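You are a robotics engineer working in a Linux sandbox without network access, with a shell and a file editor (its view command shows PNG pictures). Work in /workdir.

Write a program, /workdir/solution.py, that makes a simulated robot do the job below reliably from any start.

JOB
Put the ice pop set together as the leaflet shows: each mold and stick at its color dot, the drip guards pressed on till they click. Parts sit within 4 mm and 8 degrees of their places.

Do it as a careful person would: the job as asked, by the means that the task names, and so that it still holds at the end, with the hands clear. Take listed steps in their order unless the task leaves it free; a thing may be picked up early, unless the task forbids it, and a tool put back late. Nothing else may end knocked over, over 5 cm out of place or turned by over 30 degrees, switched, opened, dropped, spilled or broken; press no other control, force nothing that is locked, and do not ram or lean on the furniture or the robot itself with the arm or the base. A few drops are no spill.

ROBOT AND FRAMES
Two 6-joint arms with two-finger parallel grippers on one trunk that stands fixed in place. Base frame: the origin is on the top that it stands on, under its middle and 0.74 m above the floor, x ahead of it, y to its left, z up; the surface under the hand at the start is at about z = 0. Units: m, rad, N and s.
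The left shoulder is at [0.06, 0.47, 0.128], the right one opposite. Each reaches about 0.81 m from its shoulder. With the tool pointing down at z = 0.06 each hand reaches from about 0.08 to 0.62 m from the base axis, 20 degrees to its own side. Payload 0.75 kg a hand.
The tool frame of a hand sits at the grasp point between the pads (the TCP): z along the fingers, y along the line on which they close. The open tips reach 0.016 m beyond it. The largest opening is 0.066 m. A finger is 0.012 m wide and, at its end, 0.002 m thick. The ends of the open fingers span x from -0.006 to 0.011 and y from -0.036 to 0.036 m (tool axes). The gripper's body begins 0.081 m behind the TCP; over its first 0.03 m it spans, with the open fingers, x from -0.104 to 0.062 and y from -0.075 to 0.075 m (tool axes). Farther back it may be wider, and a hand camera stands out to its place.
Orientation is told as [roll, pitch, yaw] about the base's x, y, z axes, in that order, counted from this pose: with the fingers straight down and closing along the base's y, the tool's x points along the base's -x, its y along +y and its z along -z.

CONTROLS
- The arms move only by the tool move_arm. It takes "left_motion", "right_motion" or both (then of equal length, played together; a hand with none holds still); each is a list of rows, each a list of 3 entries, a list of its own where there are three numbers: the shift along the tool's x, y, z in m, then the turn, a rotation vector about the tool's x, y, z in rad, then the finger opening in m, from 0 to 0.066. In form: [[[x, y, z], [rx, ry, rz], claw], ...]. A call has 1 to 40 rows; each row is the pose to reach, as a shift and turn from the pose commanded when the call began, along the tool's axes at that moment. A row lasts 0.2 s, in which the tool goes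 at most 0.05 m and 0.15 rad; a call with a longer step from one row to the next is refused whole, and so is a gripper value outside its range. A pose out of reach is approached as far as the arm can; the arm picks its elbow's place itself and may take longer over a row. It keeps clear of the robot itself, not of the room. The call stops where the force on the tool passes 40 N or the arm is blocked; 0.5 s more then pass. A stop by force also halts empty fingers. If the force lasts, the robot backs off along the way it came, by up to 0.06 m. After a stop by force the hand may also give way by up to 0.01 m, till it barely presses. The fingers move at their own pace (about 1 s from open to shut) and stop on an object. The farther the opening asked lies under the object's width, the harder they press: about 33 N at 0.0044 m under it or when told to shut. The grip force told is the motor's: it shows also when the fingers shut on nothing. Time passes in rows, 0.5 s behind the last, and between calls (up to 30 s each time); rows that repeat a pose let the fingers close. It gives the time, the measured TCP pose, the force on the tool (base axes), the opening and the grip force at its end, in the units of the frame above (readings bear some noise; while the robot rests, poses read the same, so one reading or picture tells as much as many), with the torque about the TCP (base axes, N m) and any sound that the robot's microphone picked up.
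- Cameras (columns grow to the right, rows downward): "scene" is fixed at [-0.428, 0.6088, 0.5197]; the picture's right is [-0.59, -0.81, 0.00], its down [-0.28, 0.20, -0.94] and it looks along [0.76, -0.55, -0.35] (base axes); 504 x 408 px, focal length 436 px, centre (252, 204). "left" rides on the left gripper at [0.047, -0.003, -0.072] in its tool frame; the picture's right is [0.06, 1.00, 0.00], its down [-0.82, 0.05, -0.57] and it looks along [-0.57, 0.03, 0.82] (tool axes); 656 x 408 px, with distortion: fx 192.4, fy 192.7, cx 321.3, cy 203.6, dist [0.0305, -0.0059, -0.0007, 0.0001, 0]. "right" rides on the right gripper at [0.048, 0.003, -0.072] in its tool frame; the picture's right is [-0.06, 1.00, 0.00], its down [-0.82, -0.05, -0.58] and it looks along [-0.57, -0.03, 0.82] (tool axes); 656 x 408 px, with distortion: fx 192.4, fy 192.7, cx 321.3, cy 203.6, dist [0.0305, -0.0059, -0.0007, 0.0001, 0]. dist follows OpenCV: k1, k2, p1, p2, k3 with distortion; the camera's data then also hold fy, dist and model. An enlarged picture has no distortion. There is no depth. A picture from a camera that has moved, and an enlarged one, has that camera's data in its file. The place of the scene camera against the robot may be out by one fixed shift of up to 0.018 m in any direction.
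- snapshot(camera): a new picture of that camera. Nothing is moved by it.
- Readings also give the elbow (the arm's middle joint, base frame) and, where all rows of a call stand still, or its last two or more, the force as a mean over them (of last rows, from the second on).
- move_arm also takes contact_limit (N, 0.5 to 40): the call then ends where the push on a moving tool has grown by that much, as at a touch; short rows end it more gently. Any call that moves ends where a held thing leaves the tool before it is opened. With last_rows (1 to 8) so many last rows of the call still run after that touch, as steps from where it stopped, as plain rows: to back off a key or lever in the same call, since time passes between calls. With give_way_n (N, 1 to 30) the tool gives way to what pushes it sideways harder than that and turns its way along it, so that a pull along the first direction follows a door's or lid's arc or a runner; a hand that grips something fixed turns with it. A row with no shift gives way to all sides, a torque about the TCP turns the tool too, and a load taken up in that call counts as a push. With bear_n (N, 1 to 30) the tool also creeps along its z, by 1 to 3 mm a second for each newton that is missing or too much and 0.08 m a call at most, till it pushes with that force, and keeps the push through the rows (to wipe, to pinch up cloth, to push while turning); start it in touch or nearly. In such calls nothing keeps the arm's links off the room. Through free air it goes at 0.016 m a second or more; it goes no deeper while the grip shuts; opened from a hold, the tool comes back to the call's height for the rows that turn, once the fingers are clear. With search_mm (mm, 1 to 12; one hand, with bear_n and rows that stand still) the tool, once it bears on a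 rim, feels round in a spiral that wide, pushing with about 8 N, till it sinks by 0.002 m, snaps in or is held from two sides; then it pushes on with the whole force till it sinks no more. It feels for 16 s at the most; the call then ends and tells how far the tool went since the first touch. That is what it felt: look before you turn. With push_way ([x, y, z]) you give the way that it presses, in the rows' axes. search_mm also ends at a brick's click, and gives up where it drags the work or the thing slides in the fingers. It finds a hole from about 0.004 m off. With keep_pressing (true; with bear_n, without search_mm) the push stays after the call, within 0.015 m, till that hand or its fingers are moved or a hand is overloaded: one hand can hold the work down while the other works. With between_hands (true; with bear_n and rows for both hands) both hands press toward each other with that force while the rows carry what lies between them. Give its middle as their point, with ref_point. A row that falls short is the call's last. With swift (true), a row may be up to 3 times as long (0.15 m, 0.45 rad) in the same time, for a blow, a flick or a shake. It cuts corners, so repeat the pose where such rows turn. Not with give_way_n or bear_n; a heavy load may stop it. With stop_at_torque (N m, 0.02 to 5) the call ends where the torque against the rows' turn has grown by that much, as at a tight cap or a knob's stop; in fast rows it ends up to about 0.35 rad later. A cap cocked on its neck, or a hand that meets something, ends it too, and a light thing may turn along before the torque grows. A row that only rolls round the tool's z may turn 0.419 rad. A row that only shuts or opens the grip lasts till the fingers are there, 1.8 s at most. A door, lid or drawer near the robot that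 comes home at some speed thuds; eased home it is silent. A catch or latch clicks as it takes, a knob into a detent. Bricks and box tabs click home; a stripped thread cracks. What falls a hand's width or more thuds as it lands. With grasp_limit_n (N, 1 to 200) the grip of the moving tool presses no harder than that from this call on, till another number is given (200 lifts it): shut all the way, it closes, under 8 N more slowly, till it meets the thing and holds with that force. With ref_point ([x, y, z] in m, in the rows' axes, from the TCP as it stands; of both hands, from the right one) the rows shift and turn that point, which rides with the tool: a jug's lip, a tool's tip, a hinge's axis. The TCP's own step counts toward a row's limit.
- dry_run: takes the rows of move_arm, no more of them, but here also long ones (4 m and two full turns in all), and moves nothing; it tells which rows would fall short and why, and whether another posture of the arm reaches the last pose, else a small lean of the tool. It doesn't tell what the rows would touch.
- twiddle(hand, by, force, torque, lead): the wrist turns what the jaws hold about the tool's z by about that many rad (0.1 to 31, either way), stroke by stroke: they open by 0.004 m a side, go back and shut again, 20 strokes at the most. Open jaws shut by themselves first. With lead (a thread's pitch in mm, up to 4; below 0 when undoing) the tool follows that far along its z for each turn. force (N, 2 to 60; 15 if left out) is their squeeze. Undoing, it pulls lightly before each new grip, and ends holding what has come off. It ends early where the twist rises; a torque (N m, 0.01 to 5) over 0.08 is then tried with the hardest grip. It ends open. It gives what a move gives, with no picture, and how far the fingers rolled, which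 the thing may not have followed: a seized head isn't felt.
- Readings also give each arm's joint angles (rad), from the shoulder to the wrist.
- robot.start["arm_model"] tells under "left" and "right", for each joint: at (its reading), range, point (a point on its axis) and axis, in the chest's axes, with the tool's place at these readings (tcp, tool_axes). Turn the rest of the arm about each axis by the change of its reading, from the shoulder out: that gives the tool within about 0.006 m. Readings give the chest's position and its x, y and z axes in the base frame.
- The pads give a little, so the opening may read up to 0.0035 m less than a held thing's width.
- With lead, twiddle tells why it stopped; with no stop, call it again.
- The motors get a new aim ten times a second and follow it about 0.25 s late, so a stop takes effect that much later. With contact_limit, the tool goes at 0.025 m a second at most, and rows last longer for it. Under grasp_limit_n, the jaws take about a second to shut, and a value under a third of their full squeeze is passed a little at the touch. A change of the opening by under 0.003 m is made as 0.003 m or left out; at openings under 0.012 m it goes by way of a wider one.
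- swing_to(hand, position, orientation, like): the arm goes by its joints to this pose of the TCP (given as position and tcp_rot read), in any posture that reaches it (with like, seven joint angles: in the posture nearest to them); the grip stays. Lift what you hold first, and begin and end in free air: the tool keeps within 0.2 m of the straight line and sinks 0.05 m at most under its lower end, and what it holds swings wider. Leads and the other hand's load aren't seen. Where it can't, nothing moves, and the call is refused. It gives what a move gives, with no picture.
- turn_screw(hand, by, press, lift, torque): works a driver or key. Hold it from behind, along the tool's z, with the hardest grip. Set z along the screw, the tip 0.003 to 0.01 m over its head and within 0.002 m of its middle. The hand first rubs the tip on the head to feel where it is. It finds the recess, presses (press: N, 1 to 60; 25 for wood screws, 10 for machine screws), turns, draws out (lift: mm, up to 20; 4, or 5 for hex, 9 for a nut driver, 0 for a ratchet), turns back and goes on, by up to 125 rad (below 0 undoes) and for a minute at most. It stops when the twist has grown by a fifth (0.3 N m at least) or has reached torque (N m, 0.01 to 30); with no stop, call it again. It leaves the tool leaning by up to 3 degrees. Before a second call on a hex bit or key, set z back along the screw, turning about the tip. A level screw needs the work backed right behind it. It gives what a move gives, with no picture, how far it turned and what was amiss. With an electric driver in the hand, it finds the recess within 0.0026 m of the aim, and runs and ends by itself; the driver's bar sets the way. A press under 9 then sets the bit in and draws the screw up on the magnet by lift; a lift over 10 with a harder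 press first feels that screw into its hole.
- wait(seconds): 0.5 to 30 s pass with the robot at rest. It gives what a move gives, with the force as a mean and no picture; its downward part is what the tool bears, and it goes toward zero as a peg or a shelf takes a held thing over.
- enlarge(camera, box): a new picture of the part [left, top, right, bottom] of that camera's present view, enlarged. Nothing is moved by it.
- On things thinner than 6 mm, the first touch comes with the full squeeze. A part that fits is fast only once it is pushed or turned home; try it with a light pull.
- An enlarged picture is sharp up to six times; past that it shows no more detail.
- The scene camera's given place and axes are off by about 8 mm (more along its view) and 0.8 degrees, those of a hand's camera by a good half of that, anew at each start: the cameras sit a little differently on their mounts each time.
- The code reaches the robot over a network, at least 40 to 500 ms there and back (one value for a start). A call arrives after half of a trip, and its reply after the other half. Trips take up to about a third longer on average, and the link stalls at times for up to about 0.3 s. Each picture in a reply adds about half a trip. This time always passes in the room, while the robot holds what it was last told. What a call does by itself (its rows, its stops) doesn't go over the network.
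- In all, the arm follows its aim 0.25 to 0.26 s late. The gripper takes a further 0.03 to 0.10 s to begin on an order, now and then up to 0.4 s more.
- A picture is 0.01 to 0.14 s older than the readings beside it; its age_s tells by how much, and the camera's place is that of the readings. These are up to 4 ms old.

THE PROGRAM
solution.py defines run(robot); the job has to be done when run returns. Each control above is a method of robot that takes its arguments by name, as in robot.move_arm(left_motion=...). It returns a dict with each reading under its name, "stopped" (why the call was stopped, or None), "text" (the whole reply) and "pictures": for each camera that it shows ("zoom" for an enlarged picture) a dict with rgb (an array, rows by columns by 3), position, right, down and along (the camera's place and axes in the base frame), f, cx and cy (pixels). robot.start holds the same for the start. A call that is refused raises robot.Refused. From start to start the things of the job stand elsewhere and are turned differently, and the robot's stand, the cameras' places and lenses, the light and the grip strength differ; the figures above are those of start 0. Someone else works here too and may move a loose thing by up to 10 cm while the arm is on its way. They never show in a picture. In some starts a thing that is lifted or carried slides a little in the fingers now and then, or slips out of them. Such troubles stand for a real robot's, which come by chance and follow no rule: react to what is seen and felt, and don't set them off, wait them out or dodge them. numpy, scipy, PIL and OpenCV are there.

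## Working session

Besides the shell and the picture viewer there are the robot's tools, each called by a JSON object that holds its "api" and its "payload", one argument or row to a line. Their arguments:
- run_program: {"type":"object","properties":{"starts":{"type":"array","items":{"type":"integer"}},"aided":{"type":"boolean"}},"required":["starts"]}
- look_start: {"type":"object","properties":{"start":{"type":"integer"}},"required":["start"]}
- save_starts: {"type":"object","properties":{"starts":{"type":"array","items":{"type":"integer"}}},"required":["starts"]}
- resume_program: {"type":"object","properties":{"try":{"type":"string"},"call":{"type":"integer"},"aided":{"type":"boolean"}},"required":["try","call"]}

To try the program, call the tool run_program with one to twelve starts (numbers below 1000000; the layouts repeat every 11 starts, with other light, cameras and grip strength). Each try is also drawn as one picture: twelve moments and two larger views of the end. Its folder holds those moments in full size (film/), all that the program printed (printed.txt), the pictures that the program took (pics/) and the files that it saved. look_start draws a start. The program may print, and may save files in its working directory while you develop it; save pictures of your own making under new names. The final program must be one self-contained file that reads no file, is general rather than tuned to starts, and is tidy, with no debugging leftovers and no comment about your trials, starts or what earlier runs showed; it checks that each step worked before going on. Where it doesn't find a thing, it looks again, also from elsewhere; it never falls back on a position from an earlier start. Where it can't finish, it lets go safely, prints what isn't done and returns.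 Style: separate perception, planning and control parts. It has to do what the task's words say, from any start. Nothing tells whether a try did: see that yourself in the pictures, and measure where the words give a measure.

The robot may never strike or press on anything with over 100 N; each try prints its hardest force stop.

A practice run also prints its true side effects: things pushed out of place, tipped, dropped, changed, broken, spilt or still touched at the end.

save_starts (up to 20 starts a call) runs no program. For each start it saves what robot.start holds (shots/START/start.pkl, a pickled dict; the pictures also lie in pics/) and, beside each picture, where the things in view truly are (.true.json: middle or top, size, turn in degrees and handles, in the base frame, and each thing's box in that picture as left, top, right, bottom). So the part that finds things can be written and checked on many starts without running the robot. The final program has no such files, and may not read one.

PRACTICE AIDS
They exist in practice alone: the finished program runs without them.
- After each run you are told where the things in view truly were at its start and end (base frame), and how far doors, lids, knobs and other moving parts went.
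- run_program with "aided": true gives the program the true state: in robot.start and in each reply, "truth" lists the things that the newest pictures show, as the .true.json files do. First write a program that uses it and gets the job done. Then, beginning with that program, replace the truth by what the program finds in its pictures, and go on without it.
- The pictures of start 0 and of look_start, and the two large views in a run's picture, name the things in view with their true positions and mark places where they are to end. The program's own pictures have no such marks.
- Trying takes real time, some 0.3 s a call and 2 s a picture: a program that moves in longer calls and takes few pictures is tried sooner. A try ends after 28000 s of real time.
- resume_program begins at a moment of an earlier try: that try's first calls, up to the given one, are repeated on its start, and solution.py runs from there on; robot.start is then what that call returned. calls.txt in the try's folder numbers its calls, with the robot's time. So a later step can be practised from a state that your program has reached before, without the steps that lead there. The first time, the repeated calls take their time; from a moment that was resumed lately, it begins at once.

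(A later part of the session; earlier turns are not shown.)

```bash
cd /workdir/dev; for n in 0 1 2 3; do echo == $n; grep -E "Trouble|RESULT|Not done|Error|SLIPS|MOVED| plan |HIT" out/sl$n.txt | cut -c1-150; done
```

```text
== 0
 300 plan red mold slot 0 left w50 grasp-tilt 30 cost 1.7  
   [sim  327] SLIPS red mold [0.36  0.081 0.044]
Trouble: the left arm stopped: left the tool.
Trouble: the red mold slipped out.
 347 plan orange mold slot 1 left w50 grasp-tilt 15 cost 1.8  
 394 plan green mold slot 2 left w28 grasp-tilt 0 cost 0.1  
 443 plan blue mold slot 3 left w50 grasp-tilt 65 cost 3.2 via 340 345 44 (2.0s)
 492 plan blue mold slot 3 left w28 grasp-tilt 0 cost 0.1  
 541 plan red mold slot 0 left w28 grasp-tilt 135 cost 4.8 via 425 55 23 (14.2s)
 589 plan red mold slot 0 right w28 grasp-tilt 65 cost 1.8  
 647 plan drip guard slot 3 right w36 grasp-tilt 0 cost 0.5  (7.8s)
 720 plan drip guard slot 0 right w36 grasp-tilt 0 cost 0.6  (4.2s)
 792 plan drip guard slot 1 right w36 grasp-tilt 0 cost 2.2  (2.0s)
 862 plan drip guard slot 2 right w36 grasp-tilt 0 cost 2.9  
   [sim  883] SLIPS drip guard [ 0.23  -0.5    0.009]
Trouble: the right arm stopped: left the tool.
Trouble: the drip guard slipped out.
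1425 plan drip guard slot 2 right w36 grasp-tilt 180 cost 11.7 via 50 -135 9 (33.1s)
Trouble: the drip guard is not where it was.
1447 plan drip guard slot 2 right w36 grasp-tilt 180 cost 9.7 via 50 -135 9 (32.2s)
Trouble: the drip guard is not where it was.
1477 plan drip guard slot 2 right w36 grasp-tilt 180 cost 11.3 via 50 -135 9 (32.3s)
Trouble: the drip guard is not where it was.
1499 plan drip guard slot 2 right w36 grasp-tilt 180 cost 10.0 via 50 -135 9 (28.8s)
Trouble: the drip guard is not where it was.
1520 plan drip guard slot 2 right w36 grasp-tilt 180 cost 9.3 via 50 -135 9 (28.5s)
Trouble: the drip guard is not where it was.
1550 plan drip guard slot 2 right w36 grasp-tilt 180 cost 11.8 via 50 -135 9 (22.8s)
1595 plan drip guard slot 2 right w36 grasp-tilt 135 cost 6.0 via 135 -300 29 (23.5s)
1644 plan drip guard slot 2 right w36 grasp-tilt 52 cost 2.6  
Trouble: the guard did not click.
Trouble: the guard did not click.
Trouble: the guard did not click.
1770 plan orange stick slot 1 right w10 grasp-tilt 20 cost 1.1  (1.7s)
1820 plan red stick slot 0 right w10 grasp-tilt 20 cost 0.8  
1871 plan blue stick slot 3 right w10 grasp-tilt 20 cost 0.8  
   [sim 1891] SLIPS blue stick [ 0.381 -0.165  0.011]
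Trouble: the right arm stopped: left the tool.
Trouble: the blue stick slipped out.
1910 plan green stick slot 2 right w10 grasp-tilt 20 cost 0.9  
   [sim 1924] SLIPS green stick [ 0.398 -0.524  0.005]
Trouble: the right arm stopped: left the tool.
Trouble: the green stick slipped out.
1944 plan green stick slot 2 right w22 grasp-tilt 110 cost 12.8 via 80 -245 5 (8.3s)
1993 plan green stick slot 2 right w22 grasp-tilt 53 cost 6.3  (1.7s)
   [sim 2013] SLIPS green stick [ 0.122 -0.174  0.005]
Trouble: the right arm stopped: left the tool.
Trouble: the green stick slipped out.
2033 plan green stick slot 2 right w22 grasp-tilt 90 cost 9.0 via 70 -215 5 (9.9s)
   [sim 2052] SLIPS green stick [ 0.12  -0.181  0.005]
Trouble: the right arm stopped: left the tool.
Trouble: the green stick slipped out.
2073 plan green stick slot 2 right w22 grasp-tilt 75 cost 8.1 via 440 -65 5 (9.4s)
   [sim 2094] SLIPS green stick [ 0.11  -0.18   0.011]
Trouble: the right arm stopped: left the tool.
Trouble: the green stick slipped out.
2114 plan green stick slot 2 right w10 grasp-tilt 58 cost 6.8  (1.6s)
2170 plan blue stick slot 3 right w10 grasp-tilt 90 cost 6.3 via 440 -65 11 (8.8s)
2218 plan blue stick slot 3 left w10 grasp-tilt 58 cost 2.4  
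   [sim 2267] SLIPS blue stick [0.299 0.038 0.011]
Trouble: the left arm stopped: left the tool.
Trouble: the blue stick slipped out.
Not done: no stick sits at the blue dot; no click was heard at the green dot.
RESULT good 11/12 clock 2317 pics 264 calls 604 hits {'left load table': np.float64(-0.6), 'right load table': np.float64(-1.0)} real 697 s (sim 40)
== 1
 305 plan green mold slot 2 left w28 grasp-tilt 0 cost 0.0  
   [sim  336] SLIPS green mold [0.235 0.053 0.044]
Trouble: the left arm stopped: left the tool.
Trouble: the green mold slipped out.
 355 plan green mold slot 2 right w28 grasp-tilt 0 cost 0.1  
   [sim  380] SLIPS green mold [0.194 0.057 0.044]
Trouble: the right arm stopped: left the tool.
Trouble: the green mold slipped out.
 405 plan red mold slot 0 left w50 grasp-tilt 65 cost 3.3  (1.8s)
 455 plan blue mold slot 3 left w50 grasp-tilt 65 cost 3.2 via 20 205 44 (4.1s)
   [sim  478] SLIPS blue mold [0.071 0.261 0.044]
Trouble: the left arm stopped: left the tool.
Trouble: the blue mold slipped out.
 497 plan blue mold slot 3 left w28 grasp-tilt 0 cost 0.2  
 544 plan orange mold slot 1 right w50 grasp-tilt 90 cost 5.9 via 175 -145 12 (15.7s)
 597 plan orange mold slot 1 right w50 grasp-tilt 65 cost 3.1 via 75 -105 44 (1.5s)
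 646 plan orange mold slot 1 right w28 grasp-tilt 0 cost 0.1  
   [sim  670] SLIPS orange mold [ 0.184 -0.146  0.044]
Trouble: the right arm stopped: left the tool.
Trouble: the orange mold slipped out.
 689 plan orange mold slot 1 right w28 grasp-tilt 0 cost 0.8  
 740 plan green mold slot 2 left w28 grasp-tilt 135 cost 5.2 via 30 200 23 (14.5s)
 793 plan green mold slot 2 left w28 grasp-tilt 52 cost 1.8  
   [sim  824] SLIPS green mold [ 0.097 -0.094  0.023]
Trouble: the left arm stopped: left the tool.
Trouble: the green mold slipped out.
 849 plan green mold slot 2 right w28 grasp-tilt 90 cost 4.0 via 300 35 23 (12.7s)
 897 plan green mold slot 2 left w28 grasp-tilt 65 cost 2.0  
 956 plan drip guard slot 1 right w36 grasp-tilt 15 cost 0.9  (8.3s)
   [sim  985] SLIPS drip guard [0.306 0.005 0.009]
Trouble: the right arm stopped: left the tool.
Trouble: the drip guard slipped out.
1018 plan drip guard slot 1 right w36 grasp-tilt 0 cost 1.6  (8.7s)
   [sim 1047] SLIPS drip guard [ 0.196 -0.166  0.009]
Trouble: the right arm stopped: left the tool.
Trouble: the drip guard slipped out.
1066 plan drip guard slot 1 right w36 grasp-tilt 15 cost 1.8  (7.9s)
   [sim 1089] SLIPS drip guard [ 0.177 -0.114  0.009]
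Trouble: the right arm stopped: left the tool.
Trouble: the drip guard slipped out.
1114 plan drip guard slot 1 right w36 grasp-tilt 0 cost 1.6  (7.9s)
Trouble: the guard did not click.
Trouble: the guard did not click.
Trouble: the guard did not click.
1295 plan drip guard slot 2 right w36 grasp-tilt 0 cost 1.3  (4.8s)
Trouble: the guard did not click.
Trouble: the guard did not click.
Trouble: the guard did not click.
1472 plan drip guard slot 0 right w36 grasp-tilt 180 cost 7.9 via 140 -290 9 (32.3s)
   [sim 1499] SLIPS drip guard [ 0.152 -0.316  0.009]
Trouble: the right arm stopped: left the tool.
Trouble: the drip guard slipped out.
1526 plan drip guard slot 0 right w58 grasp-tilt 180 cost 9.5 via 375 0 9 (30.1s)
1574 plan drip guard slot 0 right w36 grasp-tilt 180 cost 7.5 via 115 -155 9 (27.3s)
1623 plan drip guard slot 0 left w36 grasp-tilt 135 cost 5.4 via 460 185 29 (25.4s)
   [sim 1650] SLIPS drip guard [0.452 0.196 0.009]
Trouble: the left arm stopped: left the tool.
Trouble: the drip guard slipped out.
1675 plan drip guard slot 0 right w36 grasp-tilt 135 cost 6.0 via 460 70 29 (26.6s)
   [sim 1699] SLIPS drip guard [ 0.116 -0.152  0.009]
Trouble: the right arm stopped: left the tool.
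Trouble: the drip guard slipped out.
1727 plan drip guard slot 0 left w36 grasp-tilt 180 cost 7.3 via 30 200 9 (26.8s)
1787 plan drip guard slot 0 right w36 grasp-tilt 135 cost 6.2 via 415 -55 29 (3.5s)
1847 plan drip guard slot 0 left w36 grasp-tilt 30 cost 2.0  (1.5s)
Trouble: the guard did not click.
Trouble: the guard did not click.
Trouble: the guard did not click.
1985 plan drip guard slot 3 right w36 grasp-tilt 180 cost 7.5 via 140 -225 9 (18.5s)
2028 plan drip guard slot 3 right w36 grasp-tilt 135 cost 5.3 via 460 70 29 (17.5s)
2076 plan drip guard slot 3 left w36 grasp-tilt 30 cost 2.1  
   [sim 2105] SLIPS drip guard [0.254 0.041 0.009]
Trouble: the left arm stopped: left the tool.
Trouble: the drip guard slipped out.
2126 plan drip guard slot 3 left w36 grasp-tilt 30 cost 2.8  
Trouble: the guard did not click.
Trouble: the guard did not click.
Trouble: the guard did not click.
2253 plan orange stick slot 1 right w10 grasp-tilt 20 cost 1.9  (1.9s)
   [sim 2298] SLIPS orange stick [ 0.371 -0.125  0.011]
Trouble: the right arm stopped: left the tool.
Trouble: the orange stick slipped out.
2322 plan red stick slot 0 right w10 grasp-tilt 20 cost 1.1  (1.7s)
   [sim 2342] SLIPS red stick [ 0.262 -0.174  0.011]
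Trouble: the right arm stopped: left the tool.
Trouble: the red stick slipped out.
2361 plan blue stick slot 3 right w10 grasp-tilt 12 cost 1.0  (1.8s)
   [sim 2381] SLIPS blue stick [ 0.411 -0.233  0.005]
Trouble: the right arm stopped: left the tool.
Trouble: the blue stick slipped out.
2403 plan green stick slot 2 right w10 grasp-tilt 12 cost 0.7  (2.0s)
2456 plan red stick slot 0 right w10 grasp-tilt 75 cost 4.4 via 145 -210 11 (2.0s)
2502 plan red stick slot 0 left w10 grasp-tilt 58 cost 2.5  
2563 plan orange stick slot 1 left w10 grasp-tilt 58 cost 6.4  (1.7s)
   [sim 2609] SLIPS orange stick [ 0.341 -0.134  0.011]
Trouble: the left arm stopped: left the tool.
Trouble: the orange stick slipped out.
2638 plan orange stick slot 1 right w10 grasp-tilt 75 cost 5.4 via 145 -210 11 (1.7s)
   [sim 2656] SLIPS orange stick [ 0.273 -0.176  0.005]
Trouble: the right arm stopped: left the tool.
Trouble: the orange stick slipped out.
2676 plan blue stick slot 3 right w22 grasp-tilt 53 cost 7.5  (7.1s)
Trouble: the blue stick is not where it was.
2945 plan orange stick slot 1 right w22 grasp-tilt 110 cost 16.0 via 420 -50 5 (5.6s)
3219 plan orange stick slot 1 left w22 grasp-tilt 53 cost 5.8  
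   [sim 3241] SLIPS orange stick [ 0.381 -0.034  0.011]
Trouble: the left arm stopped: left the tool.
Trouble: the orange stick slipped out.
3526 plan orange stick slot 1 left w10 grasp-tilt 75 cost 5.2 via 455 85 11 
   [sim 3548] SLIPS orange stick [ 0.402 -0.036  0.005]
Trouble: the left arm stopped: left the tool.
Trouble: the orange stick slipped out.
3845 plan orange stick slot 1 left w22 grasp-tilt 75 cost 7.5 via 425 50 5 (5.3s)
4133 plan orange stick slot 1 right w22 grasp-tilt 58 cost 5.9  
   [sim 4175] SLIPS orange stick [0.259 0.022 0.011]
Trouble: the right arm stopped: left the tool.
Trouble: the orange stick slipped out.
Not done: no stick sits at the orange dot; no stick sits at the blue dot; no click was heard at the red dot; no click was heard at the orange dot; no 
RESULT good 8/12 clock 5429 pics 603 calls 1245 hits {'left load table': np.float64(-0.5), 'right load table': np.float64(-1.0)} real 839 s (sim 91)
== 2
 291 plan blue mold slot 3 left w28 grasp-tilt 0 cost 0.5  
   [sim  313] SLIPS blue mold [0.14  0.108 0.023]
Trouble: the left arm stopped: left the tool.
Trouble: the blue mold slipped out.
 333 plan blue mold slot 3 right w28 grasp-tilt 52 cost 1.7  
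 390 plan green mold slot 2 left w28 grasp-tilt 0 cost 0.4  
   [sim  411] SLIPS green mold [0.284 0.321 0.044]
Trouble: the left arm stopped: left the tool.
Trouble: the green mold slipped out.
 429 plan orange mold slot 1 left w28 grasp-tilt 0 cost 0.4  
   [sim  452] SLIPS orange mold [0.216 0.038 0.044]
Trouble: the left arm stopped: left the tool.
Trouble: the orange mold slipped out.
 494 plan red mold slot 0 left w50 grasp-tilt 90 cost 5.2 via 460 75 12 (14.2s)
 544 plan red mold slot 0 left w50 grasp-tilt 52 cost 3.0  
 599 plan orange mold slot 1 right w28 grasp-tilt 180 cost 6.7 via 240 -150 44 (14.5s)
 652 plan orange mold slot 1 right w28 grasp-tilt 135 cost 4.6 via 160 -175 23 (13.3s)
 702 plan orange mold slot 1 right w28 grasp-tilt 52 cost 1.7  
 752 plan green mold slot 2 left w28 grasp-tilt 135 cost 4.8 via 405 -20 23 (12.5s)
 804 plan green mold slot 2 right w28 grasp-tilt 65 cost 1.9  
 862 plan drip guard slot 2 right w36 grasp-tilt 0 cost 0.4  (8.3s)
 937 plan drip guard slot 3 right w36 grasp-tilt 0 cost 0.8  (4.2s)
1008 plan drip guard slot 1 right w36 grasp-tilt 30 cost 1.5  (2.1s)
   [sim 1032] SLIPS drip guard [ 0.177 -0.224  0.009]
Trouble: the right arm stopped: left the tool.
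Trouble: the drip guard slipped out.
Trouble: the right arm stopped: out of reach.
Trouble: the right arm stopped: out of reach.
Trouble: the right arm stopped: out of reach.
Trouble: the right arm stopped: out of reach.
Trouble: the right arm stopped: out of reach.
Trouble: the right arm stopped: out of reach.
Trouble: the right arm stopped: out of reach.
Trouble: the right arm stopped: out of reach.
Trouble: the right arm stopped: out of reach.
Trouble: the right arm stopped: out of reach.
Trouble: the right arm stopped: out of reach.
Trouble: the right arm stopped: out of reach.
Trouble: the right arm stopped: out of reach.
Trouble: the right arm stopped: out of reach.
Trouble: the right arm stopped: out of reach.
Trouble: the right arm stopped: out of reach.
Trouble: the right arm stopped: out of reach.
Not done: no drip guard sits at the red dot; no drip guard sits at the orange dot; no stick sits at the red dot; no stick sits at the orange dot; no s
RESULT good 6/12 clock 1065 pics 112 calls 310 hits {'left load table': np.float64(-0.7), 'right load table': np.float64(-0.5)} real 194 s (sim 18)
== 3
 308 plan orange mold slot 1 left w28 grasp-tilt 0 cost 0.0  
   [sim  335] SLIPS orange mold [0.366 0.129 0.044]
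Trouble: the left arm stopped: left the tool.
Trouble: the orange mold slipped out.
 354 plan green mold slot 2 left w28 grasp-tilt 0 cost 0.5  
   [sim  372] SLIPS green mold [0.273 0.378 0.044]
Trouble: the left arm stopped: left the tool.
Trouble: the green mold slipped out.
 391 plan blue mold slot 3 left w28 grasp-tilt 0 cost 0.7  
 440 plan red mold slot 0 left w28 grasp-tilt 0 cost 0.0  
   [sim  462] SLIPS red mold [0.265 0.114 0.023]
Trouble: the left arm stopped: left the tool.
Trouble: the red mold slipped out.
 481 plan red mold slot 0 left w28 grasp-tilt 65 cost 3.4 via 165 95 44 
   [sim  507] SLIPS red mold [0.166 0.089 0.044]
Trouble: the left arm stopped: left the tool.
   [sim  508] HIT left hand red mold -12.7 mm
Trouble: the red mold slipped out.
 528 plan red mold slot 0 left w28 grasp-tilt 0 cost 0.1  
 574 plan orange mold slot 1 left w28 grasp-tilt 180 cost 6.9 via 30 160 44 (16.4s)
 619 plan orange mold slot 1 left w28 grasp-tilt 135 cost 4.9 via 40 -195 23 (16.5s)
 667 plan orange mold slot 1 right w28 grasp-tilt 65 cost 2.0  
 730 plan green mold slot 2 left w28 grasp-tilt 135 cost 5.1 via 400 65 23 (15.1s)
   [sim  759] SLIPS green mold [0.436 0.156 0.023]
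Trouble: the left arm stopped: left the tool.
Trouble: the green mold slipped out.
 779 plan green mold slot 2 left w28 grasp-tilt 65 cost 2.8 via 400 65 44 
 826 plan green mold slot 2 left w28 grasp-tilt 0 cost 0.2  
 880 plan drip guard slot 0 right w36 grasp-tilt 15 cost 0.9  (8.1s)
   [sim  910] SLIPS drip guard [0.391 0.027 0.009]
Trouble: the right arm stopped: left the tool.
Trouble: the drip guard slipped out.
 935 plan drip guard slot 0 right w36 grasp-tilt 0 cost 1.2  (7.5s)
   [sim  961] SLIPS drip guard [ 0.228 -0.133  0.009]
Trouble: the right arm stopped: left the tool.
Trouble: the drip guard slipped out.
 987 plan drip guard slot 0 right w36 grasp-tilt 0 cost 1.4  (7.2s)
1064 plan drip guard slot 1 right w58 grasp-tilt 42 cost 3.2  (5.8s)
   [sim 1080] HIT right load table -1.2 mm
Trouble: the guard did not click.
1191 plan drip guard slot 2 left w36 grasp-tilt 180 cost 8.2 via 450 95 9 (36.5s)
   [sim 1219] SLIPS drip guard [0.458 0.056 0.009]
Trouble: the left arm stopped: left the tool.
Trouble: the drip guard slipped out.
1239 plan drip guard slot 2 left w36 grasp-tilt 15 cost 1.3  (2.1s)
Trouble: the guard did not click.
Trouble: the guard did not click.
Trouble: the guard did not click.
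1383 plan drip guard slot 3 right w36 grasp-tilt 180 cost 8.2 via 55 -185 9 (28.7s)
1435 plan drip guard slot 3 right w36 grasp-tilt 135 cost 6.1 via 140 -240 29 (27.7s)
1483 plan drip guard slot 3 right w36 grasp-tilt 52 cost 2.6  
Trouble: the guard did not click.
Trouble: the guard did not click.
Trouble: the guard did not click.
1608 plan orange stick slot 1 right w10 grasp-tilt 30 cost 1.8  (2.4s)
   [sim 1649] SLIPS orange stick [ 0.358 -0.051  0.011]
Trouble: the right arm stopped: left the tool.
Trouble: the orange stick slipped out.
1675 plan red stick slot 0 right w10 grasp-tilt 20 cost 1.5  (2.5s)
1726 plan green stick slot 2 right w10 grasp-tilt 20 cost 0.8  (1.9s)
1780 plan blue stick slot 3 right w10 grasp-tilt 12 cost 0.4  (1.6s)
1832 plan orange stick slot 1 right w10 grasp-tilt 58 cost 3.7  (1.5s)
```

```bash
cd /workdir; ls; wc -l src/*.py; diff -q solution.py final_028.py
```

```text
build.py
dev
final_028.py
mk.sh
pics
runs
shots
solution.py
src
src_023
src_025
src_026
src_027
src_ctx9a
start0
summ.py
   126 src/a_geometry.py
   107 src/b_robot.py
   195 src/c_parts.py
   501 src/d_perception.py
    84 src/e_calibration.py
   172 src/e_scene.py
   435 src/f_planning.py
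   249 src/h_control.py
   485 src/j_job.py
  2354 total
```

```bash
cd /workdir; ls /tmp/bash_jobs.1000/addb4b677629; cat /tmp/bash_jobs.1000/addb4b677629/rc; ps aux | grep python | head; for i in 0 1 2 3; do echo "== $i"; tail -5 dev/out/sl$i.txt | cut -c1-220; done
```

```text
pid
rc
stderr
stdout
waiter
0
agent    15872  0.0  0.0   4320  2668 ?        S    14:03   0:00 grep python
== 0
2291 identify blue stick at 305 -31 11: 299 38 10 tilt 90 q0.95 f1.00 a0.85 c0.95 n259 views 2 (3.2s)
2302 identify blue stick at 305 -31 11: 299 38 10 tilt 90 q0.98 f1.00 a0.85 c0.95 n257 views 2 (2.1s)
2313 identify blue stick at 287 -17 24: 299 38 10 tilt 90 q0.97 f1.00 a0.84 c0.96 n263 views 2 (3.1s)
Not done: no stick sits at the blue dot; no click was heard at the green dot.
RESULT good 11/12 clock 2317 pics 264 calls 604 hits {'left load table': np.float64(-0.6), 'right load table': np.float64(-1.0)} real 697 s (sim 40)
== 1
4795 identify orange stick at 303 -28 11: 259 22 10 tilt 90 q0.96 f1.00 a0.84 c1.00 n273 views 2 (3.1s)
5029 identify blue stick at 135 -30 119: 121 -30 121 tilt 118 q0.24 f0.42 a0.27 c0.86 n55 views 3 
5119 identify orange stick at 303 -28 11: 259 22 10 tilt 90 q0.96 f1.00 a0.84 c1.00 n271 views 2 (2.9s)
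Not done: no stick sits at the orange dot; no stick sits at the blue dot; no click was heard at the red dot; no click was heard at the orange dot; no click was heard at the green dot; no click was heard at the blue dot.
RESULT good 8/12 clock 5429 pics 603 calls 1245 hits {'left load table': np.float64(-0.5), 'right load table': np.float64(-1.0)} real 839 s (sim 91)
== 2
Trouble: the right arm stopped: out of reach.
   [sim 1064] short
Trouble: the right arm stopped: out of reach.
Not done: no drip guard sits at the red dot; no drip guard sits at the orange dot; no stick sits at the red dot; no stick sits at the orange dot; no stick sits at the green dot; no stick sits at the blue dot; no click wa
RESULT good 6/12 clock 1065 pics 112 calls 310 hits {'left load table': np.float64(-0.7), 'right load table': np.float64(-0.5)} real 194 s (sim 18)
== 3
1997   refit blue stick q0.92 f0.98 a0.58 c1.00 n47 d -0.2 -0.1 -0.2 deg -0.0 0.0 0.2 
1997   refit stand q0.77 f0.97 a0.51 c1.00 n171 d 0.0 0.0 0.1 deg 0.0 0.0 0.0 
1997   refit orange stick q0.92 f0.75 a0.00 c1.00 n34 d -0.2 0.2 -0.2 deg -0.0 -0.0 0.0 
Not done: no click was heard at the green dot; no click was heard at the blue dot.
RESULT good 12/12 clock 2001 pics 191 calls 584 hits {'left hand red mold': np.float64(-12.7), 'left load table': np.float64(-1.0), 'right load table': np.float64(-1.2)} real 405 s (sim 35)
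```

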